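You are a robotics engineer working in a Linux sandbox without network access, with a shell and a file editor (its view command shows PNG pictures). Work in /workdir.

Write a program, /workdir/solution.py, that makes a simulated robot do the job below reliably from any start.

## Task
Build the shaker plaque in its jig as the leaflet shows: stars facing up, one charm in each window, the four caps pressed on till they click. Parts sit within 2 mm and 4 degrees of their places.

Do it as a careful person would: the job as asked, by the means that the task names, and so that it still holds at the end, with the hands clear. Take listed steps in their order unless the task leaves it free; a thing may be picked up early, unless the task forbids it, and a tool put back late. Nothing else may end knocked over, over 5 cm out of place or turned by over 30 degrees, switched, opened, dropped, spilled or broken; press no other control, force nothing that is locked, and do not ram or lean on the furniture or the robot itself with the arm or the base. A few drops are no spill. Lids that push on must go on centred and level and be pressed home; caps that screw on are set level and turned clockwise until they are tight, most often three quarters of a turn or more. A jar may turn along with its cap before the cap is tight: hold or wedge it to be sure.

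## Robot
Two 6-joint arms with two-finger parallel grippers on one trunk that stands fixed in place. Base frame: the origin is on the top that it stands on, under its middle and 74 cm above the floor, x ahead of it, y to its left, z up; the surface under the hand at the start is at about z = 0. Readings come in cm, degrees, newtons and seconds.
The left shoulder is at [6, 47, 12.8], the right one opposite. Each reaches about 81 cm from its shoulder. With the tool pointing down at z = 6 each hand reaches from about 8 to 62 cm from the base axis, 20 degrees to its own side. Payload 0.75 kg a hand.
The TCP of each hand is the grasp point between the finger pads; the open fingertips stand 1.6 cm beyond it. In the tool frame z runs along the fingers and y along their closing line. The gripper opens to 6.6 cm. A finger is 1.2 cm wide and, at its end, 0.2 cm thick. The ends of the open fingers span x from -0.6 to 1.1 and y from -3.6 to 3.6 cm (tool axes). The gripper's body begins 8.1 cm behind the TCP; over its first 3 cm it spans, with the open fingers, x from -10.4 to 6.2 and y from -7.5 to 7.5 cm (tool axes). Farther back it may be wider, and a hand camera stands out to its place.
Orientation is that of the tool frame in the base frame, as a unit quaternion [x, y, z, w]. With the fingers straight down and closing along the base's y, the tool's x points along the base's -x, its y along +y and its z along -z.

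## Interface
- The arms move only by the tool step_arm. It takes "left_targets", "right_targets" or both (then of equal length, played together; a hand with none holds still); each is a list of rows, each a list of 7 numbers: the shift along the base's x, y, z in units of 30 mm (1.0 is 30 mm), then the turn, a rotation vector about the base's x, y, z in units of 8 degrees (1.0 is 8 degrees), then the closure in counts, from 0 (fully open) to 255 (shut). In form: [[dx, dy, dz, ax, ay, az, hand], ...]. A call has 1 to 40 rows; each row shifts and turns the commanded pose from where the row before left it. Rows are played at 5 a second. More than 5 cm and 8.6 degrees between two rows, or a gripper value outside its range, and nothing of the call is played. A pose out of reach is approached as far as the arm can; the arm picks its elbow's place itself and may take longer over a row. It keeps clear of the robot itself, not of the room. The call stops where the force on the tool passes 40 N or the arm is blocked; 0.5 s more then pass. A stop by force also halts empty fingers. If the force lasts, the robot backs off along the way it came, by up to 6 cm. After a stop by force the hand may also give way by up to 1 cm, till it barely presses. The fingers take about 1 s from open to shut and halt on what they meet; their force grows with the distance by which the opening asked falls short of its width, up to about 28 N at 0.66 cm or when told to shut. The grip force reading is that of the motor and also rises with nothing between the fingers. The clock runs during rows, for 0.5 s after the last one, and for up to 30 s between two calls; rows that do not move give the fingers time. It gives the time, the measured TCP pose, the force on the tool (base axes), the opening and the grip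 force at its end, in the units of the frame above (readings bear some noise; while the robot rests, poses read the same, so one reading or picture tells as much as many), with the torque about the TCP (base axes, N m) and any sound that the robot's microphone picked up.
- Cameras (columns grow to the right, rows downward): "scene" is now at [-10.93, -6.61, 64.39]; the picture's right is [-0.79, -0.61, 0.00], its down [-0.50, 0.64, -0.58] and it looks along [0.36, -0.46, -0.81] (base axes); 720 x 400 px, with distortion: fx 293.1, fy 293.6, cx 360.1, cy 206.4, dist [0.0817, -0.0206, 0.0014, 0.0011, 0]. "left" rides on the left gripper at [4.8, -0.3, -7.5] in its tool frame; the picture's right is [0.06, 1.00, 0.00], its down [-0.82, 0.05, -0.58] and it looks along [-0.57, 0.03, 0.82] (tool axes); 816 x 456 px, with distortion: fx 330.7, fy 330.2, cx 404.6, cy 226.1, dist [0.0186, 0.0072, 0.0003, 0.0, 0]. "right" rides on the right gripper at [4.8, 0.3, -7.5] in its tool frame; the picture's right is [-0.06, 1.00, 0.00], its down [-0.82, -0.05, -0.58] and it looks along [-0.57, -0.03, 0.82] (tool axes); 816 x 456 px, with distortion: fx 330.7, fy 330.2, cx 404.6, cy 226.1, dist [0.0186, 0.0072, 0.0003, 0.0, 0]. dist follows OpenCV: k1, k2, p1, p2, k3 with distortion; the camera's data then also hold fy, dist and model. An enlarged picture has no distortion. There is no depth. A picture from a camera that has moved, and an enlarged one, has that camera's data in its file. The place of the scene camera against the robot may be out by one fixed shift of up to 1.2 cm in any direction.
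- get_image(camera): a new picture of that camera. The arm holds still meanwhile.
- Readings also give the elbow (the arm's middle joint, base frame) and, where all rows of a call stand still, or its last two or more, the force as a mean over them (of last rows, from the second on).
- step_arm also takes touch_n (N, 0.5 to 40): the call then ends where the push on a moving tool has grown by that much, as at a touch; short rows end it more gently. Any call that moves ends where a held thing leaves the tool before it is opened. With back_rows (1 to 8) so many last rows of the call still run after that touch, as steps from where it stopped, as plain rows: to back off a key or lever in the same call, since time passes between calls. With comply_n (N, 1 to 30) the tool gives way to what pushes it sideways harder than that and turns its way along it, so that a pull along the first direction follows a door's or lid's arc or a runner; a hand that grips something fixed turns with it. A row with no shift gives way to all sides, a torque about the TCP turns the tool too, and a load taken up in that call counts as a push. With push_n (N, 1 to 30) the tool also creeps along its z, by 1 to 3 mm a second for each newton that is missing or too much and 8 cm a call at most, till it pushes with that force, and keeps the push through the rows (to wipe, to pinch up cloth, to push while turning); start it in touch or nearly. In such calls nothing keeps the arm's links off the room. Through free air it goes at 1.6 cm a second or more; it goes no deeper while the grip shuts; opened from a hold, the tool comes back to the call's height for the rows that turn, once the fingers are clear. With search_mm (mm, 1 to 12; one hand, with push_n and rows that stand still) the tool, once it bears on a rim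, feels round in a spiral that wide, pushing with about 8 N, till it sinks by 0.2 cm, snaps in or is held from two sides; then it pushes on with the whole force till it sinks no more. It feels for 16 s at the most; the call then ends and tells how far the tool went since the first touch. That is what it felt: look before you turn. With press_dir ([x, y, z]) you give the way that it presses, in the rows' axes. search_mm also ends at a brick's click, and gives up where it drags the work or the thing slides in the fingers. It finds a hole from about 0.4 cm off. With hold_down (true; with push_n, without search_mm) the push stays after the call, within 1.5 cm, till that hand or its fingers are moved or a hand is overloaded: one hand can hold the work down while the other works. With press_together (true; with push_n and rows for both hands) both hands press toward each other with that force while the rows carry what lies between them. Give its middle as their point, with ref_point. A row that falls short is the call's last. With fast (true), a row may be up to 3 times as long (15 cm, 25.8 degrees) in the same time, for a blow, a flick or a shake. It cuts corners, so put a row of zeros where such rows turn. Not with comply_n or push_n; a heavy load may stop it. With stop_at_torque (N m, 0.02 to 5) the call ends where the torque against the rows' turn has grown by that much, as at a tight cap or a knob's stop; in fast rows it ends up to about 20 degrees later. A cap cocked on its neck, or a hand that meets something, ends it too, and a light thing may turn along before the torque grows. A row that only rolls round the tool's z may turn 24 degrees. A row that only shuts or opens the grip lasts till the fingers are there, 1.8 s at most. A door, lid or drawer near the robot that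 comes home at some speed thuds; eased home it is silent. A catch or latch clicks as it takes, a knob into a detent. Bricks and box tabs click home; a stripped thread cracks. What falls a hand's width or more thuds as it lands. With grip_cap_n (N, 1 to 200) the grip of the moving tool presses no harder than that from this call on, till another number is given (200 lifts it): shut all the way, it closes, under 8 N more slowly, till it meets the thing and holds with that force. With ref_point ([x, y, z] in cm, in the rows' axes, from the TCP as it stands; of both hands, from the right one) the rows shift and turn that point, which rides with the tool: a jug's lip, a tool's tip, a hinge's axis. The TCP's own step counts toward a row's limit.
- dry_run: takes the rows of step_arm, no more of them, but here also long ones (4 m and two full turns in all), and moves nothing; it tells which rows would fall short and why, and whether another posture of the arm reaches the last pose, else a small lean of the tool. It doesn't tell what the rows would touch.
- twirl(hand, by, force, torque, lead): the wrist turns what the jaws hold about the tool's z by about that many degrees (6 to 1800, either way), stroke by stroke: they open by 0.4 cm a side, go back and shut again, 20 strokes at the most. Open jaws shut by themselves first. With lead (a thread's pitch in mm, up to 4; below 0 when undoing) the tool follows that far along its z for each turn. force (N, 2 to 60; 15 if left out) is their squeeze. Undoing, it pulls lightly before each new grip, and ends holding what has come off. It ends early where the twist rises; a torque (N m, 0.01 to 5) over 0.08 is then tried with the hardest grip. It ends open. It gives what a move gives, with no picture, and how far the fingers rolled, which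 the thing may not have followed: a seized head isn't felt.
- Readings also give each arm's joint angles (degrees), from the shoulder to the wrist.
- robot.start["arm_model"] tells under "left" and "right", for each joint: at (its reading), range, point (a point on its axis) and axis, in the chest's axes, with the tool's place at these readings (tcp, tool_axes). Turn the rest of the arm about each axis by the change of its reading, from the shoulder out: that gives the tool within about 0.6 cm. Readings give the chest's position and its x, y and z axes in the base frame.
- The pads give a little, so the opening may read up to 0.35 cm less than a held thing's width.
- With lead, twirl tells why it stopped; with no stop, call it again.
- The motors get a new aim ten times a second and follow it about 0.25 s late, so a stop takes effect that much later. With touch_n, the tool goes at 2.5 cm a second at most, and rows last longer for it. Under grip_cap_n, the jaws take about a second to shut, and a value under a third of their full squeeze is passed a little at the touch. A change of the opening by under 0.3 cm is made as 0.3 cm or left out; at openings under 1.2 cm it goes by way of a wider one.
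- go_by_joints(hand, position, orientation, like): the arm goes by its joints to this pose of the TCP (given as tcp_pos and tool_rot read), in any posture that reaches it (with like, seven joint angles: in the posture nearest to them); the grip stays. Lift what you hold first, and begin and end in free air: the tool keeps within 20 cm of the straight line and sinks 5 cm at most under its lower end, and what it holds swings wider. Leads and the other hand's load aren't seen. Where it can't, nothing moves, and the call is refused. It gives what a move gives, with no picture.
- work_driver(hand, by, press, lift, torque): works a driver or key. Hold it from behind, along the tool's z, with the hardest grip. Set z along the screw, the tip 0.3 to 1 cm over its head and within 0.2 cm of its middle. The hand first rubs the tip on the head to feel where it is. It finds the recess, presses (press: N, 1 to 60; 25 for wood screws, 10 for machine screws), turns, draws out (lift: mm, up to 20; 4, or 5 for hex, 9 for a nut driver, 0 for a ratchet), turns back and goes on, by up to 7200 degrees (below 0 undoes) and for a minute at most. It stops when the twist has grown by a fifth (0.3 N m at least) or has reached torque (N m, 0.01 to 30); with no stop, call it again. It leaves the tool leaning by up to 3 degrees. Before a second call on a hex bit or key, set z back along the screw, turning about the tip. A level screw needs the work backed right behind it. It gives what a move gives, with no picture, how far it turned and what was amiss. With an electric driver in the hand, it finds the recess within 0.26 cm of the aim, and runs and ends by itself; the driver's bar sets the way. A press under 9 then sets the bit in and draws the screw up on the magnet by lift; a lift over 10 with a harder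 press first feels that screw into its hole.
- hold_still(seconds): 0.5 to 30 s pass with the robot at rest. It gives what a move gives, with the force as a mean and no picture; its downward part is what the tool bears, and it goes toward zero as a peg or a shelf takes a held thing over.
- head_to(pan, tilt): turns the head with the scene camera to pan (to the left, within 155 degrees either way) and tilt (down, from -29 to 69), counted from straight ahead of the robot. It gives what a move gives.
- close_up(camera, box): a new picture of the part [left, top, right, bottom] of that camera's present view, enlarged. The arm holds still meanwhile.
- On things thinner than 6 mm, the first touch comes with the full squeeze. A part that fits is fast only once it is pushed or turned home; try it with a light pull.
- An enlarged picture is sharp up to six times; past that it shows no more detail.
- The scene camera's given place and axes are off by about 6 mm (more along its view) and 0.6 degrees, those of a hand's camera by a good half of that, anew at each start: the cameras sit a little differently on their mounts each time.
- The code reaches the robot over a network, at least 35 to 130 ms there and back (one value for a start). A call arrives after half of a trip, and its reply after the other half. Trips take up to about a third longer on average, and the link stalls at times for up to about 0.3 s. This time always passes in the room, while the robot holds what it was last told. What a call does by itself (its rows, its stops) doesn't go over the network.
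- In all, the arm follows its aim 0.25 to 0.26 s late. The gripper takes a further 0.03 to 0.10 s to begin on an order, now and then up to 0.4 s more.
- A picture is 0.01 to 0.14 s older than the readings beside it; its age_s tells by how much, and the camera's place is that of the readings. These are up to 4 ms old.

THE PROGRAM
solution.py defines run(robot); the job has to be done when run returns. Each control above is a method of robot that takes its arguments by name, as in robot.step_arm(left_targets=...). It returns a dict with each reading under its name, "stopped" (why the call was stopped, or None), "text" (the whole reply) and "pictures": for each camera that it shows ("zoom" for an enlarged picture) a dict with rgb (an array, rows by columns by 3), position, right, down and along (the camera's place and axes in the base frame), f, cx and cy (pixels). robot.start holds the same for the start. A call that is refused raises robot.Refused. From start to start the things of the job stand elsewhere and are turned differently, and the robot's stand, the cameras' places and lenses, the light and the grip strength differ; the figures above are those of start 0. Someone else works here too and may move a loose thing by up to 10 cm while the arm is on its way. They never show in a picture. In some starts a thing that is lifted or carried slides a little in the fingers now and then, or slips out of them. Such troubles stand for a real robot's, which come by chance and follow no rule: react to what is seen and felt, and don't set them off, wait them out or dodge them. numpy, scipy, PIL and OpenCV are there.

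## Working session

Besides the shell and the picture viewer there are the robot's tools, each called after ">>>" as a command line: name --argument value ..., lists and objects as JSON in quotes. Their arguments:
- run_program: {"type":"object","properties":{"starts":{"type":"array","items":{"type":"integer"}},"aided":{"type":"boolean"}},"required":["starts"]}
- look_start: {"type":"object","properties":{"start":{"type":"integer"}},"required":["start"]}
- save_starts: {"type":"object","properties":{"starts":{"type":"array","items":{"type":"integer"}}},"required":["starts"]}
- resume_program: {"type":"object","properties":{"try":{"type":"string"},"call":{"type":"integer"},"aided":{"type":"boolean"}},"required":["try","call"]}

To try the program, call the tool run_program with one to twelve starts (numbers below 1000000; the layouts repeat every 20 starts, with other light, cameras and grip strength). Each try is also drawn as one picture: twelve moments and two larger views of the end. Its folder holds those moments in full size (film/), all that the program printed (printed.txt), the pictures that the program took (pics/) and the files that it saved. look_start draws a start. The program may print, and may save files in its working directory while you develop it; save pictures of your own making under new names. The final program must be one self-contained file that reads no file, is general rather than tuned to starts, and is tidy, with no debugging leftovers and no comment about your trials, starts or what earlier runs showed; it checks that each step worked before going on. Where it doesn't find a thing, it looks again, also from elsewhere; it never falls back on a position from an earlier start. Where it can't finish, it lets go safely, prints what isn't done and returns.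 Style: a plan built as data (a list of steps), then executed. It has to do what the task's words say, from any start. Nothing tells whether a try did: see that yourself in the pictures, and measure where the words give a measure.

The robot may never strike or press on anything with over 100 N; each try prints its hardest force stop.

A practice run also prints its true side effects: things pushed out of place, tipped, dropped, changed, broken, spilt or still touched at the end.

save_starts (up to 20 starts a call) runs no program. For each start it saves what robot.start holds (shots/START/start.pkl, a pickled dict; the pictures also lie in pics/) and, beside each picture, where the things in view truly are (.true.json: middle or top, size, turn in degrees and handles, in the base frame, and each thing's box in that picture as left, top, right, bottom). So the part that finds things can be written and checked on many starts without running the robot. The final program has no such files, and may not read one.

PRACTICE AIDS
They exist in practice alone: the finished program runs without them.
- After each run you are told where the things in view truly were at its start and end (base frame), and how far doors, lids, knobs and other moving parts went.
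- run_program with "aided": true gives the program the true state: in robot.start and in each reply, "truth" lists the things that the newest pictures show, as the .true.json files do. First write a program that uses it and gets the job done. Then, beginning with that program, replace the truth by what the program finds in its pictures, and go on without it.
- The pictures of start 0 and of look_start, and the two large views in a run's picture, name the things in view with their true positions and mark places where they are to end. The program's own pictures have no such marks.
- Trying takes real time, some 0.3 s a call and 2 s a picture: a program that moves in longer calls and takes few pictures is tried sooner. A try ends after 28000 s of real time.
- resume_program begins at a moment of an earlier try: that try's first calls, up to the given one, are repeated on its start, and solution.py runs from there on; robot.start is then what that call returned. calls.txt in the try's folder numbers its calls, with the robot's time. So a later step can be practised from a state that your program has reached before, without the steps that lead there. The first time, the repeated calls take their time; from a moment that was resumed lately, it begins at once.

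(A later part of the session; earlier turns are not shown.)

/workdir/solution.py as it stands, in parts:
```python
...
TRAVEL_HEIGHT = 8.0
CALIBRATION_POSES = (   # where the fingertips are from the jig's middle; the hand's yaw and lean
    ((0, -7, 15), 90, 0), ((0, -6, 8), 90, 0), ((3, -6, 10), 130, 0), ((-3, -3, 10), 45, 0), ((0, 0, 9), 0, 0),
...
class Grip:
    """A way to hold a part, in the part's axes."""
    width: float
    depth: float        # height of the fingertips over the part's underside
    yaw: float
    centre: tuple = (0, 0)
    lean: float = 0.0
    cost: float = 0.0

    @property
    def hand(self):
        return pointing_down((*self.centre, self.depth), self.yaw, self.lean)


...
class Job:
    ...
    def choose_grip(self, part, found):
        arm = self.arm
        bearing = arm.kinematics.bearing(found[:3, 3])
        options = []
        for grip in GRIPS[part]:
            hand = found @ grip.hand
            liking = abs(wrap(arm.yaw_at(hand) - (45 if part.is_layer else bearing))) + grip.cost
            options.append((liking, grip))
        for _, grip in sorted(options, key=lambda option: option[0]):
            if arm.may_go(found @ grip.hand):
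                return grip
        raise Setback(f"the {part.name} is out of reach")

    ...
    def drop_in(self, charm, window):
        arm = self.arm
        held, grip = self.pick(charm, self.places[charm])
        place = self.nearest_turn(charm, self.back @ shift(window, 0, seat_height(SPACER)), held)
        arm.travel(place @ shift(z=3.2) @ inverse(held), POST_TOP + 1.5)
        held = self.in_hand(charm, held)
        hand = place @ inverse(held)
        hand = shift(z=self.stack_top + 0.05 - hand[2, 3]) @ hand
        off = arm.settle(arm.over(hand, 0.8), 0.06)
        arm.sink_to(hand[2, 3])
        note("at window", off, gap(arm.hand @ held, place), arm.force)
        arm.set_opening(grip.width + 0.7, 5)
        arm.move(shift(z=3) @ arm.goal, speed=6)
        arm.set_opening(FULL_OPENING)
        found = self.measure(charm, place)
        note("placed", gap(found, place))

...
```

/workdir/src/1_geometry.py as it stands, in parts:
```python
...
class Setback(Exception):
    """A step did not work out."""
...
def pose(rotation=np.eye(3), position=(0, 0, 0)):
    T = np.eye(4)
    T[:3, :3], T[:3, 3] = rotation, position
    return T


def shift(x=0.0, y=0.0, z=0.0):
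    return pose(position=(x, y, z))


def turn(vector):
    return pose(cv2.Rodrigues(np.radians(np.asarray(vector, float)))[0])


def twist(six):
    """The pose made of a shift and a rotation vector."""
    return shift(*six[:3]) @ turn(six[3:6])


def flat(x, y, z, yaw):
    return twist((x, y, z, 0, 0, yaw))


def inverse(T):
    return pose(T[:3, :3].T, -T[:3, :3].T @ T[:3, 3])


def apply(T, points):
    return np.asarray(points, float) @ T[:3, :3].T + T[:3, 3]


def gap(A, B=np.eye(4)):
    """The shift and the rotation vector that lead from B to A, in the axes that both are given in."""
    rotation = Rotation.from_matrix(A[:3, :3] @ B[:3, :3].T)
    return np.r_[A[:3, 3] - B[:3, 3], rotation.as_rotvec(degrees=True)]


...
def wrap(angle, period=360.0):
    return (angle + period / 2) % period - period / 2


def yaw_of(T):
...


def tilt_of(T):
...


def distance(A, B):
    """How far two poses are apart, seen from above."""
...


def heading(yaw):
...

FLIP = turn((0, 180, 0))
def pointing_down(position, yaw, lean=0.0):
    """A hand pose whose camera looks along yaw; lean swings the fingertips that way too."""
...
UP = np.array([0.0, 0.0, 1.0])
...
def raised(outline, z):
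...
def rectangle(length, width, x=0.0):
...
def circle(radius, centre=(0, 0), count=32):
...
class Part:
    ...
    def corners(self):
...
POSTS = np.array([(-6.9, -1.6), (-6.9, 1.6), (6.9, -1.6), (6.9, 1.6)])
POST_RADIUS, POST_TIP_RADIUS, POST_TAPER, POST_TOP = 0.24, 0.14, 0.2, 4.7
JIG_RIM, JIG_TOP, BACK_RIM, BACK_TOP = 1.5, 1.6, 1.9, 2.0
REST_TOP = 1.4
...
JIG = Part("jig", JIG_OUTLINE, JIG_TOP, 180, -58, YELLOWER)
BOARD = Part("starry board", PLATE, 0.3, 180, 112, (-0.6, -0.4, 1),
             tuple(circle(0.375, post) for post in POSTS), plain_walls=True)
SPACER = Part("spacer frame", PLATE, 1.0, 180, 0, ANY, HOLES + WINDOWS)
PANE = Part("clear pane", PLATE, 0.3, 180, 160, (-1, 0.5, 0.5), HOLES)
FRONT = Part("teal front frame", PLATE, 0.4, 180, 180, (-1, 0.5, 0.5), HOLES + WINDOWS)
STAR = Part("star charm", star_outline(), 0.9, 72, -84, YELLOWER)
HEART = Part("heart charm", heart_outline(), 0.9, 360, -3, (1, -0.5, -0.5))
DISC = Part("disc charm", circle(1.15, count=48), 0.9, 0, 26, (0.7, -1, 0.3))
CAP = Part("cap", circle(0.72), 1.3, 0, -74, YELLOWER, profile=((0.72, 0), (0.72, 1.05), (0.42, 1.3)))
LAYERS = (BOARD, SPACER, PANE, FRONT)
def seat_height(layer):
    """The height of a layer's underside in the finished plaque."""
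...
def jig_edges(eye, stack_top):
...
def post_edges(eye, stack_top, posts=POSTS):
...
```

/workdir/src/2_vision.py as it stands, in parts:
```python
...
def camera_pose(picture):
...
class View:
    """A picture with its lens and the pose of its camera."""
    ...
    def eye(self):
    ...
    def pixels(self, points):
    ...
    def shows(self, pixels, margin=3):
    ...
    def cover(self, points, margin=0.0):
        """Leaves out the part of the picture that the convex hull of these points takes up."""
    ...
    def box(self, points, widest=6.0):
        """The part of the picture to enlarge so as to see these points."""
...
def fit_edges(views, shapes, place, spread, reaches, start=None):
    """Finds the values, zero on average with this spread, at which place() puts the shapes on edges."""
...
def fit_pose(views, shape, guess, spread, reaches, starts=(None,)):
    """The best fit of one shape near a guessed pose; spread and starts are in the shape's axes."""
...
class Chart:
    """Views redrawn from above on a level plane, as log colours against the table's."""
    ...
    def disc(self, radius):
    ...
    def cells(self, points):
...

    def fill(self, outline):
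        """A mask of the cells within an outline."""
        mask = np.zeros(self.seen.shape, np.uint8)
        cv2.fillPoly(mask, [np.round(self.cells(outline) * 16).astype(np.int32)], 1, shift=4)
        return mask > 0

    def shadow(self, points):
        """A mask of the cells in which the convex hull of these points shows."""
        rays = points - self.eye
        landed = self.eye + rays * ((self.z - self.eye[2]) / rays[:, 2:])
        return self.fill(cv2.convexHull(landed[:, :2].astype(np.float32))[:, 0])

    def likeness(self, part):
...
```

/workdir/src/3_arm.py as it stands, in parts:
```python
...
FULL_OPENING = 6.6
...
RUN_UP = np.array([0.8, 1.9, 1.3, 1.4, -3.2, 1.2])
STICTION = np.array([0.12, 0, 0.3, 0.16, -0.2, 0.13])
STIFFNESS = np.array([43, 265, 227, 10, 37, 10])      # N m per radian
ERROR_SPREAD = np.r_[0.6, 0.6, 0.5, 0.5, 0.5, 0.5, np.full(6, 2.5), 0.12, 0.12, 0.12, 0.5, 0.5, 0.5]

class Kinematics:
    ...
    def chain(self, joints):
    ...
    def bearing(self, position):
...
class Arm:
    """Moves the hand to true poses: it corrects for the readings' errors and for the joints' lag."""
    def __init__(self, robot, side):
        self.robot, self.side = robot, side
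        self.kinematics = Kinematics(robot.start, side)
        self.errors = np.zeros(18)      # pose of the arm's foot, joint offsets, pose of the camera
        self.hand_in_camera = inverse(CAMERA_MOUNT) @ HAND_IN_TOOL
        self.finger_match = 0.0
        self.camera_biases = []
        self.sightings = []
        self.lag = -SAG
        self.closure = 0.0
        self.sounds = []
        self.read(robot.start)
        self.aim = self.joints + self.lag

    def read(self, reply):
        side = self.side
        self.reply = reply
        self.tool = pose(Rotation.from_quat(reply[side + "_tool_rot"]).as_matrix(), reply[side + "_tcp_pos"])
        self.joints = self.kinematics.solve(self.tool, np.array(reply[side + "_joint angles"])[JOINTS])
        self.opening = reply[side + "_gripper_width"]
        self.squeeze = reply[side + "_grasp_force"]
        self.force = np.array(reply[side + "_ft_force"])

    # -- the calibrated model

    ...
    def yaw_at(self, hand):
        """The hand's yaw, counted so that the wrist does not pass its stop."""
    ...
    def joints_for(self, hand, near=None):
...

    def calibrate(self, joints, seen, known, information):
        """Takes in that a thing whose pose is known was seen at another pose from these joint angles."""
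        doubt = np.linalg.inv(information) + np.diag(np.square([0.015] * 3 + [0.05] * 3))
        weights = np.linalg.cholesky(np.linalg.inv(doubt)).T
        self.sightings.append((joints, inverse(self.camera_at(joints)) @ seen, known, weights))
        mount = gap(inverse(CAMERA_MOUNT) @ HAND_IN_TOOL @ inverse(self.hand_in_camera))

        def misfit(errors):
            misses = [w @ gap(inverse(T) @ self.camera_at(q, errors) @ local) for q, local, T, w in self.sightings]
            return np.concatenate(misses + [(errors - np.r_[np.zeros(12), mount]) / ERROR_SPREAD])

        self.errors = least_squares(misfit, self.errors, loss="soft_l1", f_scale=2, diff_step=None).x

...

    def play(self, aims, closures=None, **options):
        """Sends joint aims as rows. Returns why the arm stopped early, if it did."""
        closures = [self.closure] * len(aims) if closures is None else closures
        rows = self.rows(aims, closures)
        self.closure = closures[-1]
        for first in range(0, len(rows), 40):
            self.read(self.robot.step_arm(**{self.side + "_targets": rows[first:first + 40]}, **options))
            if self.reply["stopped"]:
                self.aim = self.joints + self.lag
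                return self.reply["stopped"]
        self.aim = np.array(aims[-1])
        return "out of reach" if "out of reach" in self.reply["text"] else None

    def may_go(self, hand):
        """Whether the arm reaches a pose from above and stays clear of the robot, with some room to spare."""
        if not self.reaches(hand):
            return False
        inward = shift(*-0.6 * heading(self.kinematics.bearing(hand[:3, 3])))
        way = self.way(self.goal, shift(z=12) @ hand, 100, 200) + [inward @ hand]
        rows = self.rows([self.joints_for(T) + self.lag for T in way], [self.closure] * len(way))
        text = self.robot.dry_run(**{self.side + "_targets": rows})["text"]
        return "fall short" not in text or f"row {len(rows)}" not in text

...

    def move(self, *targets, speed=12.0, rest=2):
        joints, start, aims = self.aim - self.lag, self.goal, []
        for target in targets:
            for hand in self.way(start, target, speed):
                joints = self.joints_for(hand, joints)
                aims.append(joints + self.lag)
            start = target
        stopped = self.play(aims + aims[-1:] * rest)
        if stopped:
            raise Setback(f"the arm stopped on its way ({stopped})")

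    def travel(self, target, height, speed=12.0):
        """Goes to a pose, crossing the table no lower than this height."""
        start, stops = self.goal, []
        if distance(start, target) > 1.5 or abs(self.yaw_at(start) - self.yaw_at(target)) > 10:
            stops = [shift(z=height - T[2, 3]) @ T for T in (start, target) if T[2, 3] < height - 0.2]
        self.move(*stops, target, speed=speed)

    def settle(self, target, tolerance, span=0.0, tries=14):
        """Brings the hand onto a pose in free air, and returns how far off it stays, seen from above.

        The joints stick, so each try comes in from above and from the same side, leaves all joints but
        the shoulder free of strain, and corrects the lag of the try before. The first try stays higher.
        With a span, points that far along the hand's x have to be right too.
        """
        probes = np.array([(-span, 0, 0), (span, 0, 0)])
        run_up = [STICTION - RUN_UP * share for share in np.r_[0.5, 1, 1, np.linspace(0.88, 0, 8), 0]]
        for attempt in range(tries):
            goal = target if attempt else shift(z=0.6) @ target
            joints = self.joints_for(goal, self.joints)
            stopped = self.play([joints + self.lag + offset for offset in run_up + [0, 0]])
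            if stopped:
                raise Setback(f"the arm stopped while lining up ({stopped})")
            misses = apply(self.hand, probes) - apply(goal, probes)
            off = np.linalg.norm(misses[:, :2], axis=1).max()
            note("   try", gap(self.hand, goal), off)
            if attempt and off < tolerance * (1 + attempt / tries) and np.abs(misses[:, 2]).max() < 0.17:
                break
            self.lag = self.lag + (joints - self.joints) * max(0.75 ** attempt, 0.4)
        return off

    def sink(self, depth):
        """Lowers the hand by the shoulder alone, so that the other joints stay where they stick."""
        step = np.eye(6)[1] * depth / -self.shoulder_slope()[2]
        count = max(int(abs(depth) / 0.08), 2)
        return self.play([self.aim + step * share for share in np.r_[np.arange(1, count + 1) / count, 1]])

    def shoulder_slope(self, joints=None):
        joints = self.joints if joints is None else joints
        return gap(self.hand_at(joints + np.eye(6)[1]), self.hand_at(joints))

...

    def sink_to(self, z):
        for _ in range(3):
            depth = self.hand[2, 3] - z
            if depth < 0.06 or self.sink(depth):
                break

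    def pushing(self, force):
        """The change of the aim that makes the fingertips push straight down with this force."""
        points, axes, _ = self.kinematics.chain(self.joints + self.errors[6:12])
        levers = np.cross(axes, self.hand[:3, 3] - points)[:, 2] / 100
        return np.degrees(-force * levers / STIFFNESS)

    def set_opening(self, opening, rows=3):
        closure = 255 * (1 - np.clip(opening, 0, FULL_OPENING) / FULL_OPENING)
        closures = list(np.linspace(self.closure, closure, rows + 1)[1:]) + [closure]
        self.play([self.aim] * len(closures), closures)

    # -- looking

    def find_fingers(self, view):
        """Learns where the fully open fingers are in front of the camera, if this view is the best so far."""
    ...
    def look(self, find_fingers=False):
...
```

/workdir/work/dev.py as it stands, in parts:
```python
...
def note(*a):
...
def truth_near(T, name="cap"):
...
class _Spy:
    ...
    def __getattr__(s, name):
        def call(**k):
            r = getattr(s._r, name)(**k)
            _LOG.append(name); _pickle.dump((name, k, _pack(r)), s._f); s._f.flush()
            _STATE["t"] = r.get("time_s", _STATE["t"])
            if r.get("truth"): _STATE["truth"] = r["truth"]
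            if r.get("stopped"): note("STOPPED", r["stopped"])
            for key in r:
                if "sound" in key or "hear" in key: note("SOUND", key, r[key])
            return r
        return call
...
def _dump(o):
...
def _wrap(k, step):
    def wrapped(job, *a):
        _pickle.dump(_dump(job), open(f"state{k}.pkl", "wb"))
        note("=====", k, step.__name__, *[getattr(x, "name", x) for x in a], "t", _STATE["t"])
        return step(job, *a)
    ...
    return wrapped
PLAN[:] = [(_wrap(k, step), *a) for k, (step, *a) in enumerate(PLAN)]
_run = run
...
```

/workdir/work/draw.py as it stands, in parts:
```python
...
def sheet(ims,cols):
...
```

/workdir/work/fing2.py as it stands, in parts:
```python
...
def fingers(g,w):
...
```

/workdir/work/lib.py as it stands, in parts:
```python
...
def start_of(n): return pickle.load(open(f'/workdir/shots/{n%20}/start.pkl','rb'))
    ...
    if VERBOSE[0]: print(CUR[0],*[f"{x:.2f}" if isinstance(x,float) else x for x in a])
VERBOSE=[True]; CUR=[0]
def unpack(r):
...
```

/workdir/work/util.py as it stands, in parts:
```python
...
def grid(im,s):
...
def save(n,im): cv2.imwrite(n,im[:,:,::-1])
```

```bash
cd /workdir && cp -r src work/src_old && python - <<'PY'
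s=open('src/2_vision.py').read()
s=s.replace('''    def fill(self, outline):''','''    def values(self, grid, points):
        """The values of a grid of cells at these points."""
        column, row = np.clip(np.round(self.cells(points)).astype(int), 0, np.array(grid.shape[::-1]) - 1).T
        return grid[row, column]

    def fill(self, outline):''')
s=s.replace('''    def shadow(self, points):
        """A mask of the cells in which the convex hull of these points shows."""
        rays = points - self.eye
        landed = self.eye + rays * ((self.z - self.eye[2]) / rays[:, 2:])
        return self.fill(cv2.convexHull(landed[:, :2].astype(np.float32))[:, 0])
''','''    def shadow(self, part, place, margin):
        """A mask of the cells in which a part shows, with a margin round it."""
        rays = apply(place, part.corners()) - self.eye
        landed = self.eye + rays * ((self.z - self.eye[2]) / rays[:, 2:])
        mask = self.fill(cv2.convexHull(landed[:, :2].astype(np.float32))[:, 0])
        return cv2.dilate(mask.astype(np.uint8), self.disc(margin)) > 0
''')
s+='''

# ---------------------------------------------------------------- the head camera's survey

TABLE = ((-4, -66), (66, 18))
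TILES = [raised(rectangle(32, 38) + (x, y), 0) for x in (12, 41) for y in (-39, -4)]
HEAD_AIM = {"pan": -27, "tilt": 60}
LEAFLET_SLOPE = 1.7


def head_views(robot):
    robot.head_to(**HEAD_AIM)
    picture = robot.get_image(camera="scene")["pictures"]["scene"]
    wide = View(picture, camera_pose(picture))
    pictures = [robot.close_up(camera="scene", box=wide.box(tile))["pictures"]["zoom"] for tile in TILES]
    return [View(picture, camera_pose(picture)) for picture in pictures]


def usual_height(part):
    """The height of a part's underside where it waits to be built in."""
    return REST_TOP if part in LAYERS else 0.0


def table_chart(views, part):
    return Chart(views, *TABLE, usual_height(part) + part.height, 4 if part.is_layer else 8)


class Room:
    """Where the jig is, where the table is bare, and where big things such as the leaflets stand."""

    def __init__(self, views):
        self.chart = chart = Chart(views, *TABLE, 0, 4)
        found = {part: table_chart(views, part).find(part)[0] for part in (JIG, BOARD, SPACER, FRONT)}
        score, jig = found[JIG]
        if score < 0.4:
            raise Setback("the jig is not in view")
        self.jig = flat(*jig[:3, 3], wrap(yaw_of(jig) + 90, 180) - 90)
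        clutter = chart.clutter()
        self.free = cv2.distanceTransform((~clutter).astype(np.uint8), cv2.DIST_L2, 5) / chart.scale
        for part, (_, place) in found.items():
            clutter &= ~chart.shadow(part, place, 1.5)
        big = cv2.morphologyEx(clutter.astype(np.uint8), cv2.MORPH_OPEN, chart.disc(6))
        inside, outside = (cv2.distanceTransform(mask, cv2.DIST_L2, 5) for mask in (big, 1 - big))
        self.depth = (inside - outside) / chart.scale

    def big_things(self, chart):
        """A mask of their cells in another chart of the whole table."""
        return cv2.resize(self.depth, chart.seen.shape[::-1]) > 0.5

    def intrusion(self, points):
        """How far these points come into the space kept for the big things, which slope like leaflets."""
        return max((self.chart.values(self.depth, points) + 1.5 - points[:, 2] / LEAFLET_SLOPE).max(), 0)

    def spare_place(self, centre, radius):
        """The barest spot of the table on a circle."""
        spots = circle(radius, centre, 180)
        return flat(*spots[self.chart.values(self.free, spots).argmax()], 0, 0)
'''
open('src/2_vision.py','w').write(s)

s=open('src/3_arm.py').read()
s=s.replace("ERROR_SPREAD = np.r_[0.6, 0.6, 0.5, 0.5, 0.5, 0.5,","ERROR_SPREAD = np.r_[1.5, 1.5, 0.5, 0.5, 0.5, 1.0,")
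s=s.replace('''        self.force = np.array(reply[side + "_ft_force"])
''','''        self.force = np.array(reply[side + "_ft_force"])
        self.clicks += any(sound in str(reply.get("heard")) for sound in ("snap", "click"))
''').replace("        self.sounds = []\n","        self.clicks = 0\n")
old=s[s.index("    def play("):s.index("    def may_go(")]
new='''    def play(self, aims, closures=None):
        """Sends joint aims as rows."""
        closures = [self.closure] * len(aims) if closures is None else closures
        rows = self.rows(aims, closures)
        self.closure = closures[-1]
        for first in range(0, len(rows), 40):
            self.read(self.robot.step_arm(**{self.side + "_targets": rows[first:first + 40]}))
            if self.reply["stopped"]:
                self.aim = self.joints + self.lag
                raise Setback(f"the arm stopped: {self.reply['stopped']}")
        self.aim = np.array(aims[-1])

'''
s=s.replace(old,new)
s=s.replace('''        stopped = self.play(aims + aims[-1:] * rest)
        if stopped:
            raise Setback(f"the arm stopped on its way ({stopped})")
''','''        self.play(aims + aims[-1:] * 2)

    def rise(self, z, speed=8.0):
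        if self.goal[2, 3] < z - 0.1:
            self.move(shift(z=z - self.goal[2, 3]) @ self.goal, speed=speed)
''').replace("def move(self, *targets, speed=12.0, rest=2):","def move(self, *targets, speed=12.0):")
s=s.replace('''        self.move(*stops, target, speed=speed)
''','''        self.move(*stops, target, speed=speed)
        if np.linalg.norm(gap(self.hand, target)[:3]) > 4:
            raise Setback("the arm did not get there")
''')
old=s[s.index("    def settle("):s.index("    def shoulder_slope(")]
new='''    def settle(self, target, tolerance, span=0.0, tries=14):
        """Brings the hand onto a pose in free air, within a tolerance as seen from above.

        The joints stick, so each try comes in from above and from the same side, leaves all joints but
        the shoulder free of strain, and corrects the lag of the try before. The first try stays higher.
        With a span, points that far along the hand's x have to be right too.
        """
        probes = np.array([(-span, 0, 0), (span, 0, 0)])
        run_up = [STICTION - RUN_UP * share for share in np.r_[0.5, 1, 1, np.linspace(0.88, 0, 8), 0]]
        for attempt in range(tries):
            goal = target if attempt else shift(z=0.8) @ target
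            joints = self.joints_for(goal, self.joints)
            self.play([joints + self.lag + offset for offset in run_up + [0, 0]])
            misses = apply(self.hand, probes) - apply(goal, probes)
            off = np.linalg.norm(misses[:, :2], axis=1).max()
            note("   try", gap(self.hand, goal), off)
            if np.abs(misses).max() > 3:
                break
            if attempt and off < tolerance * (1 + attempt / tries) and np.abs(misses[:, 2]).max() < 0.17:
                return
            self.lag = np.clip(self.lag + (joints - self.joints) * max(0.75 ** attempt, 0.4), -6, 6)
        if np.abs(misses).max() > 4 * tolerance:
            raise Setback("the hand did not line up")

    def sink(self, depth):
        """Lowers the hand by the shoulder alone, so that the other joints stay where they stick."""
        step = np.eye(6)[1] * depth / -self.shoulder_slope()[2]
        count = max(int(abs(depth) / 0.08), 2)
        self.play([self.aim + step * share for share in np.r_[np.arange(1, count + 1) / count, 1]])

'''
s=s.replace(old,new)
old=s[s.index("    def sink_to("):s.index("    def set_opening(")]
new='''    def sink_to(self, z):
        """Sinks to a height without forcing the way, and returns how far above it the hand stays."""
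        for most in (2.0, 0.2):
            if self.hand[2, 3] - z > 0.06:
                self.sink(min(self.hand[2, 3] - z, most))
        return self.hand[2, 3] - z

    def press(self, forces):
        """Pushes straight down with these forces in turn until something clicks, then eases off."""
        points, axes, _ = self.kinematics.chain(self.joints + self.errors[6:12])
        levers = np.cross(axes, self.hand[:3, 3] - points)[:, 2] / 100
        rest, per_newton, clicks = self.aim, np.degrees(-levers / STIFFNESS), self.clicks
        for force in forces:
            self.play([rest + per_newton * force] * 3)
            note("   press", force, self.hand[:3, 3], self.force, self.clicks)
            if self.clicks > clicks or self.force[2] > 34:
                break
        self.play([rest + per_newton * force * share for share in (0.7, 0.4, 0.15, 0.15)])

'''
s=s.replace(old,new)
open('src/3_arm.py','w').write(s)
PY
cat > src/4_job.py <<'EOF'
# ---------------------------------------------------------------- grips

@dataclass
class Grip:
    """A way to hold a part, in the part's axes."""
    width: float
    depth: float        # height of the fingertips over the part's underside
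    yaw: float
    lean: float = 0.0
    centre: tuple = (0, 0)
    cost: float = 0.0

    @property
    def hand(self):
        return pointing_down((*self.centre, self.depth), self.yaw, self.lean)

    @property
    def opening(self):
        return min(self.width + 1.6, FULL_OPENING)


def tip_drop(lean):
    """How far the lower corner of a leaning fingertip lies under its middle."""
    return 0.5 * abs(np.sin(np.radians(lean)))


LEANS = (0, 10, 20, 30, 42, -10, -20, -42)
ROUND = range(0, 360, 15)
ACROSS = [Grip(5.0, 0.05, yaw) for yaw in (0, 180)]
GRIPS = {
    BOARD: ACROSS,
    SPACER: [Grip(4.8, 0.4, yaw, lean) for yaw in (-90, 90) for lean in (0, -10, -20)],
    PANE: ACROSS,
    FRONT: ACROSS,
    STAR: [Grip(2.25, 0.55, yaw + flip, lean, 0.165 * heading(yaw + 90)[:2])
           for yaw in range(0, 360, 72) for flip in (0, 180) for lean in LEANS],
    HEART: [Grip(2.08, 0.55, yaw, lean) for yaw in (0, 180) for lean in LEANS]
           + [Grip(2.3, 0.55, yaw, lean, (0, 0.4), 60) for yaw in (-90, 90) for lean in LEANS],
    DISC: [Grip(2.3, 0.55, yaw, lean) for yaw in ROUND for lean in LEANS],
    CAP: [Grip(1.44, 0.15 + tip_drop(lean), yaw, lean) for yaw in ROUND for lean in LEANS],
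}
GRIPPER_BODY = np.array([(x, side * y, z) for side in (-1, 1)
                         for x, y, z in ((0, 7.5, -9.7), (-10.4, 3, -9.7), (6.2, 3, -9.7), (0, 5.8, -5))])
FINGER_ROOM = np.array([(x, y, 0) for x in np.linspace(-1.1, 0.9, 6) for y in np.linspace(0.3, 2, 6)])


@dataclass
class Sighting:
    """A part as the hand camera saw it, with a chart of what else lies round it."""
    place: np.ndarray
    chart: Chart = None
    clutter: np.ndarray = None

    def crowding(self, hand, width):
        """The share of the room for the fingers that other things take up."""
        if self.chart is None:
            return 0.0
        finger = FINGER_ROOM + (0, width / 2, 0)
        return self.chart.values(self.clutter, apply(hand, np.vstack([finger, finger * (1, -1, 1)]))).mean()


@dataclass
class Load:
    """A part in the fingers."""
    part: Part
    grip: Grip
    held: np.ndarray        # its pose in the hand's frame
    origin: np.ndarray      # where it was picked up


# ---------------------------------------------------------------- the job

TRAVEL_HEIGHT = 8.0
CARRY_HEIGHT = POST_TOP + 1.5
PARKED = {"right": pointing_down((29, -46, 29), 0), "left": pointing_down((30, 42, 24), 0)}
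CALIBRATION_POSES = (   # where the fingertips are from the jig's middle; the hand's yaw and lean
    ((0, -7, 15), 90, 0), ((0, -6, 8), 90, 0), ((3, -6, 10), 130, 0), ((-3, -3, 10), 45, 0), ((0, 0, 9), 0, 0),
    ((-4, 0, 14), 0, 15), ((0, 7, 9), -70, 0),
)
LOOKOUTS = ((28, -30, 90), (24, -24, 0), (28, -45, 0), (22, -14, 90), (34, -12, 45), (16, -28, 90), (32, -40, -45))
OTHER_HEIGHTS = (0.0, 0.7, 1.5, 2.3, 3.2, 4.0, 4.7)
CHARMS = {STAR: -4, HEART: 0, DISC: 4}      # where each one's window is along the plaque
ATTEMPTS = 5


def level(T):
    return flat(*T[:3, 3], yaw_of(T))


def aligned(part, place, like):
    """The place, turned by one of the part's symmetries to come nearest to another pose."""
    turned = wrap(yaw_of(inverse(place) @ like))
    return place @ turn((0, 0, part.symmetry * round(turned / part.symmetry) if part.symmetry else turned))


def viewpoint(part, place, yaw):
    """A hand pose from which the camera sees the whole of a long part."""
    behind = -((apply(place, part.corners()) - place[:3, 3]) @ heading(yaw)).min()
    height = max(TRAVEL_HEIGHT, place[2, 3] + 6)
    return pointing_down(place[:3, 3] * (1, 1, 0) - max(behind - 3.8, 0) * heading(yaw) + height * UP, yaw)


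class Job:
    def __init__(self, robot):
        self.robot = robot
        self.arm = Arm(robot, "right")
        self.room = None
        self.jig = self.back = None
        self.leads = {}         # for each part, the places at which it may lie
        self.load = None
        self.stack_top = BACK_TOP
        self.capped = []

    # -- getting ready

    def clear_view(self):
        left = Arm(self.robot, "left")
        if left.hand[1, 3] < 30:
            left.move(PARKED["left"], speed=15)
        self.park()

    def park(self):
        self.arm.travel(PARKED["right"], 16, speed=16)

    def survey(self):
        views = head_views(self.robot)
        self.room = Room(views)
        self.jig = self.back = self.room.jig
        for part in GRIPS:
            self.leads[part] = self.spot(views, part, len(POSTS) if part is CAP else 1)

    def spot(self, views, part, count):
        """The places at which a part most likely shows in these views."""
        chart = table_chart(views, part)
        ignore = self.room.big_things(chart)
        if part is CAP:
            for place in self.capped:
                ignore |= chart.shadow(CAP, place, 0.8)
            for place in self.leads[STAR]:
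                ignore |= chart.shadow(STAR, place, 0.3)
        found = chart.find(part, count=count, ignore=ignore)
        note("spot", part.name, [(round(s, 2), T[:2, 3].round(1).tolist(), round(yaw_of(T))) for s, T in found])
        return [place for score, place in found if score > (0.12 if part.is_layer else 0.3)]

    def fit_jig(self, views, guess, spread, reaches):
        """Fits the jig and the plaque's back, which has a little play in it."""
        def place(values):
            jig = guess @ twist(values[:6])
            return [jig, jig @ flat(values[6], values[7], 0, values[8])]

        shapes = [lambda eye: jig_edges(eye, self.stack_top), lambda eye: post_edges(eye, self.stack_top)]
        return fit_edges(views, shapes, place, np.r_[spread, 0.05, 0.05, 0.3], reaches)

    def calibrate(self):
        arm = self.arm
        for offset, yaw, lean in CALIBRATION_POSES:
            arm.travel(pointing_down(self.jig[:3, 3] + offset, yaw, lean), TRAVEL_HEIGHT)
            view = arm.look(find_fingers=True)
            chart = Chart([view], self.jig[:2, 3] - 16, self.jig[:2, 3] + 16, JIG_TOP, 5)
            _, guess = chart.find(JIG, yaw_of(self.jig) + np.arange(-10, 11, 2))[0]
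            fit = self.fit_jig([view], guess, (0.7, 0.7, 0.7, 3, 3, 3), (1.2, 0.8, 0.5, 0.3, 0.15, 0.1))
            note("calib", fit.agreement, gap(fit.poses[0], self.jig), fit.values[6:], arm.finger_match)
            if fit.agreement[0] > 0.5:
                arm.calibrate(view.joints, fit.poses[0], self.jig, np.linalg.inv(fit.information)[:6, :6])
        note("errors", arm.errors)
        if len(arm.sightings) < 5 or arm.finger_match < 0.5:
            raise Setback("the hand camera does not make out the jig and the fingers")

    # -- looking at parts

    def measure(self, part, guess):
        """Looks for a part near a place from where the hand is. Returns a Sighting, or None."""
        arm = self.arm
        wide = arm.look()
        reach = part.radius + (4 if part.is_layer else 3)
        best = None
        for z, tilt in [(guess[2, 3], 0.3)] + [(z, 8) for z in OTHER_HEIGHTS]:
            chart = Chart([wide], guess[:2, 3] - reach, guess[:2, 3] + reach, z + part.height,
                          6 if part.is_layer else 16)
            score, seen = chart.find(part)[0]
            for start in [seen] * (score > 0.1) + [guess] * (best is None):
                spread = (0.3, 0.3, 0.05 * tilt + 0.15, tilt, tilt, 4)
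                fit = fit_pose([wide], part.edges, start, spread, (0.5, 0.3, 0.15, 0.08))
                if best is None or fit.agreement[0] > best[0].agreement[0] + 0.03:
                    best = fit, start, spread, chart
            if best[0].agreement[0] > 0.75 or score < 0.05:
                break
        fit, start, spread, chart = best
        if not part.is_layer and fit.agreement[0] > 0.4:
            zoom = arm.zoom(wide, apply(fit.poses[0], part.corners() * 1.4))
            fit = fit_pose([zoom], part.edges, start, spread, (0.15, 0.08, 0.04), (fit.values,))
        place = fit.poses[0]
        note("measure", part.name, score, fit.agreement, fit.values, place[:3, 3], yaw_of(place), tilt_of(place))
        if fit.agreement[0] < 0.6:
            return None
        clutter = chart.seen & ((chart.vividness > 0.15) | (chart.light > 0.3)) & ~chart.shadow(part, place, 0.3)
        return Sighting(aligned(part, level(place) if tilt_of(place) < 4 else place, guess), chart, clutter)

    def places_to_look(self, part):
        """Yields where a part may be: as last seen, as the head sees it now, as the hand sees it from above."""
        while self.leads[part]:
            yield self.leads[part].pop(0)
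        self.park()
        self.leads[part] = self.spot(head_views(self.robot), part, 1 if part.is_layer else 3)
        while self.leads[part]:
            yield self.leads[part].pop(0)
        for x, y, yaw in LOOKOUTS:
            self.arm.travel(pointing_down((x, y, 18), yaw), TRAVEL_HEIGHT)
            yield from self.spot([self.arm.look()], part, 1)

    def find(self, part):
        """Goes over a loose part and measures it."""
        arm = self.arm
        for guess in self.places_to_look(part):
            grip = self.choose_grip(part, Sighting(guess))
            if grip:
                hand = guess @ grip.hand
                arm.travel(viewpoint(part, guess, arm.yaw_at(hand)) if part.is_layer else hand @ shift(z=-7.5),
                           TRAVEL_HEIGHT)
                sighting = self.measure(part, guess)
                if sighting and all(distance(sighting.place, cap) > 1 for cap in self.capped):
                    return sighting
        raise Setback(f"the {part.name} is nowhere to be seen within reach")

    def look_at_posts(self, yaw):
        arm = self.arm
        arm.travel(viewpoint(JIG, self.jig, yaw), TRAVEL_HEIGHT)
        wide = arm.look()
        ends = [apply(self.jig, raised(rectangle(5, 9, x), 3)) for x in (-8, 8)]
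        views = [wide] + [arm.zoom(wide, end) for end in ends]
        fit = self.fit_jig(views, self.jig, (0.1, 0.1, 0.1, 0.2, 0.2, 0.3), (0.3, 0.15, 0.08, 0.05))
        note("posts", fit.agreement, fit.values)
        if fit.agreement.min() > 0.4:
            self.back = fit.poses[1]

    def refine(self, shape, place, spread, around):
        """Measures something that lies close to its expected place, past whatever the fingers hold."""
        view = self.arm.zoom(self.arm.look(), around)
        if self.load:
            view.cover(apply(view.hand @ self.load.held, self.load.part.corners()), 0.05)
        fit = fit_pose([view], shape, place, spread, (0.2, 0.12, 0.08, 0.04))
        note("refine", fit.agreement, fit.values)
        return fit.poses[0] if fit.agreement[0] > 0.5 else None

    def in_hand(self):
        """Measures the part in the fingers. Returns how far it has moved since it was last measured."""
        arm, load = self.arm, self.load
        part = load.part
        wide = arm.look()
        guess = wide.hand @ load.held
        if part.is_layer:
            spread = (0.3, 0.2, 0.15, 1.5, 2, 1.5)
            ends = [apply(guess, raised(rectangle(6, 6.5, x), 0)) for x in (-6, 6)]
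            views = [wide] + [arm.zoom(wide, end) for end in ends if wide.shows(wide.pixels(end)).any()
                              and apply(inverse(wide.hand), end)[:, 0].mean() < 4]
        else:
            spread = (0.15, 0.15, 0.1, 3, 3, 6)
            views = [arm.zoom(wide, apply(guess, part.corners() * 1.7))]
        fit = fit_pose(views, part.edges, guess, spread, (0.4, 0.25, 0.15, 0.08, 0.04))
        if fit.agreement[0] < 0.75:
            slid = [wide.hand @ twist((x, 0, z, 0, pitch, 0)) @ load.held
                    for x in (-0.5, 0, 0.5) for z in (0, 0.3) for pitch in (-24, -12, -5, 0, 5, 12, 24)]
            fits = [fit_pose(views, part.edges, T, 2 * np.array(spread), (0.5, 0.3, 0.15, 0.08, 0.04)) for T in slid]
            fit = max(fits + [fit], key=lambda fit: fit.agreement[0])
        held = inverse(wide.hand) @ fit.poses[0]
        if not part.symmetry:
            held = aligned(part, held, load.held)
        moved = np.linalg.norm((apply(wide.hand @ held, part.corners()) - apply(guess, part.corners()))[:, :2], axis=1).max()
        note("in hand", part.name, fit.agreement, gap(wide.hand @ held, guess), moved, arm.opening)
        if fit.agreement[0] < 0.5:
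            raise Setback(f"the {part.name} does not sit right in the fingers")
        load.held = held
        return moved

    # -- handling parts

    def choose_grip(self, part, sighting):
        """The grip that the arm can reach and that keeps best clear of other things, or None."""
        arm = self.arm
        liked = 45 if part.is_layer else arm.kinematics.bearing(sighting.place[:3, 3])

        def cost(grip):
            hand = sighting.place @ grip.hand
            crowding = 0 if part.is_layer else sighting.crowding(hand, grip.width)
            return (grip.cost + abs(wrap(arm.yaw_at(hand) - liked)) + 4 * tilt_of(hand @ FLIP)
                    + 40 * self.room.intrusion(apply(hand, GRIPPER_BODY)) + 600 * crowding)

        upright = [grip for grip in GRIPS[part] if tilt_of(sighting.place @ grip.hand @ FLIP) < 52]
        grip = next((grip for grip in sorted(upright, key=cost) if arm.may_go(sighting.place @ grip.hand)), None)
        note("grip", grip, cost(grip) if grip else None)
        return grip

    def pick(self, part):
        arm = self.arm
        sighting = self.find(part)
        self.leads[part].insert(0, sighting.place)
        grip = self.choose_grip(part, sighting)
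        if grip is None:
            raise Setback(f"the {part.name} is out of reach")
        arm.travel(sighting.place @ grip.hand @ shift(z=-2.5 if not part.is_layer else -3), arm.goal[2, 3])
        if not part.is_layer:
            sighting = self.measure(part, sighting.place)
            if sighting is None:
                self.leads[part].pop(0)
                raise Setback(f"the {part.name} is no longer where it was")
        place = sighting.place
        on_rests = grip in ACROSS and abs(place[2, 3] - REST_TOP) < 0.25
        hand = shift(z=-0.3 * on_rests) @ place @ grip.hand
        arm.set_opening(grip.opening)
        arm.settle(arm.over(hand, 0.9 if part is SPACER else 0.6), 0.1, 3 * part.is_layer)
        arm.sink_to(hand[2, 3])
        note("at grip", gap(arm.hand, hand))
        arm.set_opening(0, 6)
        note("shut", arm.opening, arm.squeeze, gap(arm.hand, hand))
        if abs(arm.opening + 0.1 - grip.width) > 0.35:
            raise Setback(f"the fingers did not take hold of the {part.name}")
        held = inverse(arm.hand) @ place
        held[1, 3] = inverse(grip.hand)[1, 3]
        self.load = Load(part, grip, held, self.leads[part].pop(0))
        arm.rise(arm.goal[2, 3] + max(CARRY_HEIGHT - place[2, 3], 1.5), speed=6)

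    def carry(self, place, height, yaw):
        """Brings the load over a place. Returns the place, turned so that the hand's yaw comes near this one."""
        arm, load = self.arm, self.load
        turns = np.arange(0, 360, load.part.symmetry or 15)
        places = sorted((place @ turn((0, 0, angle)) for angle in turns),
                        key=lambda T: abs(wrap(arm.yaw_at(T @ inverse(load.held)) - yaw)))
        place = next((T for T in places if arm.may_go(T @ inverse(load.held))), None)
        if place is None:
            raise Setback(f"the {load.part.name} cannot be placed from this grip")
        arm.travel(shift(z=height) @ place @ inverse(load.held), arm.goal[2, 3])
        self.in_hand()
        return place

    def line_up(self, place, clearance, tolerance):
        """Holds the load still over a place, and makes sure that it has not slid meanwhile."""
        arm, load = self.arm, self.load
        span = 7 * load.part.is_layer
        for _ in range(4):
            if tilt_of(arm.hand @ load.held) > 20:
                break
            arm.settle(arm.over(place @ inverse(load.held), clearance), tolerance, span)
            if self.in_hand() < tolerance + 0.03:
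                return
        raise Setback(f"the {load.part.name} does not hold steady in the fingers")

    def lower(self, z):
        """Sinks until the load's underside is at this height. Returns how far above it the load stays."""
        arm = self.arm
        return arm.sink_to(arm.hand[2, 3] + z - (arm.hand @ self.load.held)[2, 3])

    def release(self, gap_width, height):
        arm, load = self.arm, self.load
        self.load = None
        arm.set_opening(load.grip.width + gap_width, 5)
        arm.rise(height, speed=6)

    def recover(self):
        """Sets down what the fingers hold, and lifts the open hand clear."""
        arm, load = self.arm, self.load
        arm.play([arm.aim] * 3)
        if load and arm.opening > 0.5:
            arm.rise(CARRY_HEIGHT + 1.5, speed=4)
        if load and arm.opening > 0.5:
            place = load.origin if load.part.is_layer else self.room.spare_place(arm.kinematics.shoulder[:2], 38)
            place = aligned(load.part, level(place), arm.hand @ load.held)
            hand = shift(z=0.05) @ place @ inverse(load.held)
            arm.travel(shift(z=2) @ hand, CARRY_HEIGHT + 1.5)
            arm.settle(arm.over(hand, 0.5), 0.2)
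            arm.sink_to(hand[2, 3])
            self.leads[load.part].insert(0, place)
        elif load:
            self.leads[load.part].insert(0, flat(*arm.hand[:2, 3], 0, 0))
        self.load = None
        arm.set_opening(min(arm.opening + 1.2, FULL_OPENING))
        arm.rise(TRAVEL_HEIGHT)
        arm.set_opening(FULL_OPENING)

    # -- the leaflet's steps

    def lay(self, layer):
        """Threads a layer onto the posts."""
        arm = self.arm
        yaw = 0 if layer is SPACER else 90
        seat = seat_height(layer)
        self.look_at_posts(yaw)
        self.pick(layer)
        entry = self.carry(self.back @ shift(z=POST_TOP - 0.1), 1.3, yaw)
        self.line_up(entry, 0.45, 0.06)
        short = self.lower(entry[2, 3] - 0.35)
        note("entered", short, gap(arm.hand @ self.load.held, entry), arm.force)
        if short > 0.3:
            raise Setback(f"the {layer.name} did not go over the posts")
        fingertips = inverse(self.load.held)[2, 3]
        arm.move(shift(z=seat + max(0.05 - fingertips, 0.1) - POST_TOP + 0.1) @ entry @ inverse(self.load.held),
                 speed=2.5)
        self.in_hand()
        place = self.back @ shift(z=seat)
        miss = gap(aligned(layer, arm.hand @ self.load.held, place), place)
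        note("down", miss, arm.force)
        if np.abs(miss[:2]).max() > 0.4 or miss[2] > 0.9 or np.abs(miss[3:]).max() > 3:
            raise Setback(f"the {layer.name} did not slide down the posts")
        self.release(1.2, TRAVEL_HEIGHT)
        arm.set_opening(FULL_OPENING)
        arm.travel(viewpoint(layer, place, yaw), TRAVEL_HEIGHT)
        sighting = self.measure(layer, place)
        note("laid", gap(sighting.place, place) if sighting else None)
        self.stack_top = seat + layer.height

    def drop_in(self, charm):
        """Puts a charm into its window."""
        arm = self.arm
        spacer = self.back @ shift(z=seat_height(SPACER))
        window = spacer @ shift(CHARMS[charm])
        self.pick(charm)
        place = self.carry(window, 3.6, arm.yaw_at(arm.goal))
        seen = self.refine(SPACER.edges, spacer, (0.1, 0.1, 0.05, 0.1, 0.1, 0.3),
                           apply(window, raised(rectangle(7, 7), SPACER.height)))
        if seen is not None:
            place = seen @ inverse(spacer) @ place
        fingertips = inverse(self.load.held)[2, 3] - tip_drop(self.load.grip.lean)
        over = shift(z=SPACER.height + 0.05 - fingertips) @ place
        self.line_up(over, 0.75, 0.05)
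        self.lower(over[2, 3])
        note("at window", gap(arm.hand @ self.load.held, place), arm.force)
        self.release(0.7, self.stack_top + 3)
        arm.set_opening(FULL_OPENING)
        sighting = self.measure(charm, place)
        note("placed", gap(sighting.place, place) if sighting else None, truth_near(place, "charm"))
        if sighting is None:
            raise Setback(f"the {charm.name} is not in its window")
        miss = gap(sighting.place, place)
        if np.abs(miss[:2]).max() > 0.7 or miss[2] > 0.35 or tilt_of(sighting.place) > 8:
            self.leads[charm].insert(0, sighting.place)
            raise Setback(f"the {charm.name} does not lie flat in its window")

    def fit_cap(self, index):
        """Pushes a cap over a post."""
        arm = self.arm
        post = self.back @ shift(*POSTS[index])
        self.pick(CAP)
        entry = self.carry(post @ shift(z=POST_TOP), 3.2, arm.yaw_at(arm.goal))
        seen = self.refine(lambda eye: post_edges(eye, self.stack_top, [(0, 0)]), post,
                           (0.1, 0.1, 0.01, 0.01, 0.01, 0.01), apply(entry, raised(circle(0.8), -0.3)))
        if seen is None:
            raise Setback("the post is not to be seen")
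        entry = seen @ inverse(post) @ entry
        self.line_up(entry, 0.4, 0.04)
        short = self.lower(entry[2, 3] - 0.35)
        note("entered", short, gap(arm.hand @ self.load.held, entry), arm.force, truth_near(entry))
        if short > 0.22 or self.in_hand() > 0.2:
            raise Setback("the cap did not go over the post")
        self.clicks_before = arm.clicks
        arm.press((5, 10))
        self.release(1.2, self.stack_top + CAP.height + 1)
        self.capped.append(entry @ shift(z=self.stack_top - POST_TOP))

    def press_home(self, index):
        """Presses a cap with the shut fingers until it clicks."""
        arm = self.arm
        place = self.capped[index]
        if arm.clicks == self.clicks_before:
            top = pointing_down(apply(place, (0, 0, CAP.height + 0.2)), arm.yaw_at(arm.goal))
            arm.travel(shift(z=1.5) @ top, TRAVEL_HEIGHT)
            arm.set_opening(0, 6)
            arm.settle(arm.over(top, 0.4), 0.12)
            arm.sink(0.45)
            arm.press((8, 14, 19, 23, 27, 31, 35))
        arm.rise(TRAVEL_HEIGHT)
        arm.set_opening(FULL_OPENING)
        seen = self.refine(CAP.edges, place, (0.1, 0.1, 0.2, 0.3, 0.3, 0.01), apply(place, CAP.corners() * 1.6))
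        note("cap", arm.clicks - self.clicks_before, truth_near(place))
        if arm.clicks == self.clicks_before and (seen is None or seen[2, 3] > place[2, 3] + 0.1):
            raise Setback("the cap did not click")

    # -- running the plan

    def attempt(self, step, arguments):
        """Carries out a step, starting it anew after a setback. Returns whether it is done."""
        for _ in range(ATTEMPTS):
            try:
                step(self, *arguments)
                return True
            except (Setback, self.robot.Refused) as trouble:
                print(f"Setback: {trouble}")
                note("SETBACK", trouble)
            for _ in range(3):
                try:
                    self.recover()
                    break
                except (Setback, self.robot.Refused) as trouble:
                    print(f"Setback while letting go: {trouble}")
                    note("SETBACK in recover", trouble)
        return False


PLAN = [
    ("clear the view", Job.clear_view),
    ("survey the table", Job.survey),
    ("calibrate the arm", Job.calibrate),
    ("lay the starry board", Job.lay, BOARD),
    ("lay the spacer frame", Job.lay, SPACER),
    *[(f"put in the {charm.name}", Job.drop_in, charm) for charm in CHARMS],
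    ("lay the clear pane", Job.lay, PANE),
    ("lay the front frame", Job.lay, FRONT),
    *[step for index in range(len(POSTS)) for step in ((f"fit cap {index + 1}", Job.fit_cap, index),
                                                       (f"press cap {index + 1} home", Job.press_home, index))],
]


def run(robot):
    job = Job(robot)
    for index, (_, step, *arguments) in enumerate(PLAN):
        if not job.attempt(step, arguments):
            print("Not done: " + "; ".join(name for name, *_ in PLAN[index:]) + ".")
            break
    else:
        print("The plaque is built.")
    job.attempt(Job.park, ())
EOF
python - <<'PY'
s=open('/workdir/work/dev.py').read()
s=s.replace("PLAN[:] = [(_wrap(k, step), *a) for k, (step, *a) in enumerate(PLAN)]","PLAN[:] = [(name, _wrap(k, step), *a) for k, (name, step, *a) in enumerate(PLAN)]")
s=s.replace('''            for key in r:
                if "sound" in key or "hear" in key: note("SOUND", key, r[key])
''','''            if r.get("heard"): note("SOUND", r["heard"])
            if name == "step_arm" and ("reach" in r["text"][:400] or "short" in r["text"][:400]): note("TEXT", r["text"][:200])
''')
s=s.replace('''        _pickle.dump(_dump(job), open(f"state{k}.pkl", "wb"))''','''        if not _os.path.exists(f"state{k}.pkl"): _pickle.dump(_dump(job), open(f"state{k}.pkl", "wb"))''')
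open('/workdir/work/dev.py','w').write(s)
s=open('/workdir/src/3_arm.py').read()
s=s.replace('''    def calibrate(self, joints, seen, known, information):''','''    def calibrate(self, joints, seen, known, covariance):''').replace("doubt = np.linalg.inv(information) + np.diag","doubt = covariance + np.diag")
open('/workdir/src/3_arm.py','w').write(s)
s=open('/workdir/work/lib.py').read()
s=s.replace("VERBOSE=[True]","def truth_near(*a): return None\nVERBOSE=[True]")
open('/workdir/work/lib.py','w').write(s)
PY
cat > work/s1.py <<'PY'
from lib import *
import time
ims=[]
for r,ids,n in (('007_start17',(3,4,5,6),17),('007_start2',(5,6,7,8),2)):
    P=[load(f'/workdir/runs/{r}/pics/{i:03d}_zoom') for i in ids]
    V=[View(p,camera_pose(p)) for p in P]
    t=time.time()
    head_views=lambda robot:V
    class R(FakeRobot):
        def dry_run(s,**k): return {'text':''}
    job=Job(R(start_of(n))); job.survey(); print(time.time()-t, job.jig[:3,3],yaw_of(job.jig), job.room.spare_place((6,-47),38)[:2,3])
    for part in GRIPS:
        for T in job.leads[part]:
            t=time.time(); g=job.choose_grip(part,Sighting(T)); print('   ',part.name,T[:2,3],round(job.arm.yaw_at(T@g.hand)),round(time.time()-t,2))
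    ims.append(np.clip(128+job.room.depth*20,0,255).astype(np.uint8)[::-1,:,None].repeat(3,2))
save('/workdir/work/a.png',sheet(ims,2))
PY
cd work && python s1.py | sed 's/np.float64//g; s/array//g' | cut -c1-170
```

```text
Traceback (most recent call last):
  File "/workdir/work/s1.py", line 11, in <module>
    job=Job(R(start_of(n))); job.survey(); print(time.time()-t, job.jig[:3,3],yaw_of(job.jig), job.room.spare_place((6,-47),38)[:2,3])
                             ~~~~~~~~~~^^
  File "sol", line 1029, in survey
  File "sol", line 569, in head_views
AttributeError: 'R' object has no attribute 'head_to'
```

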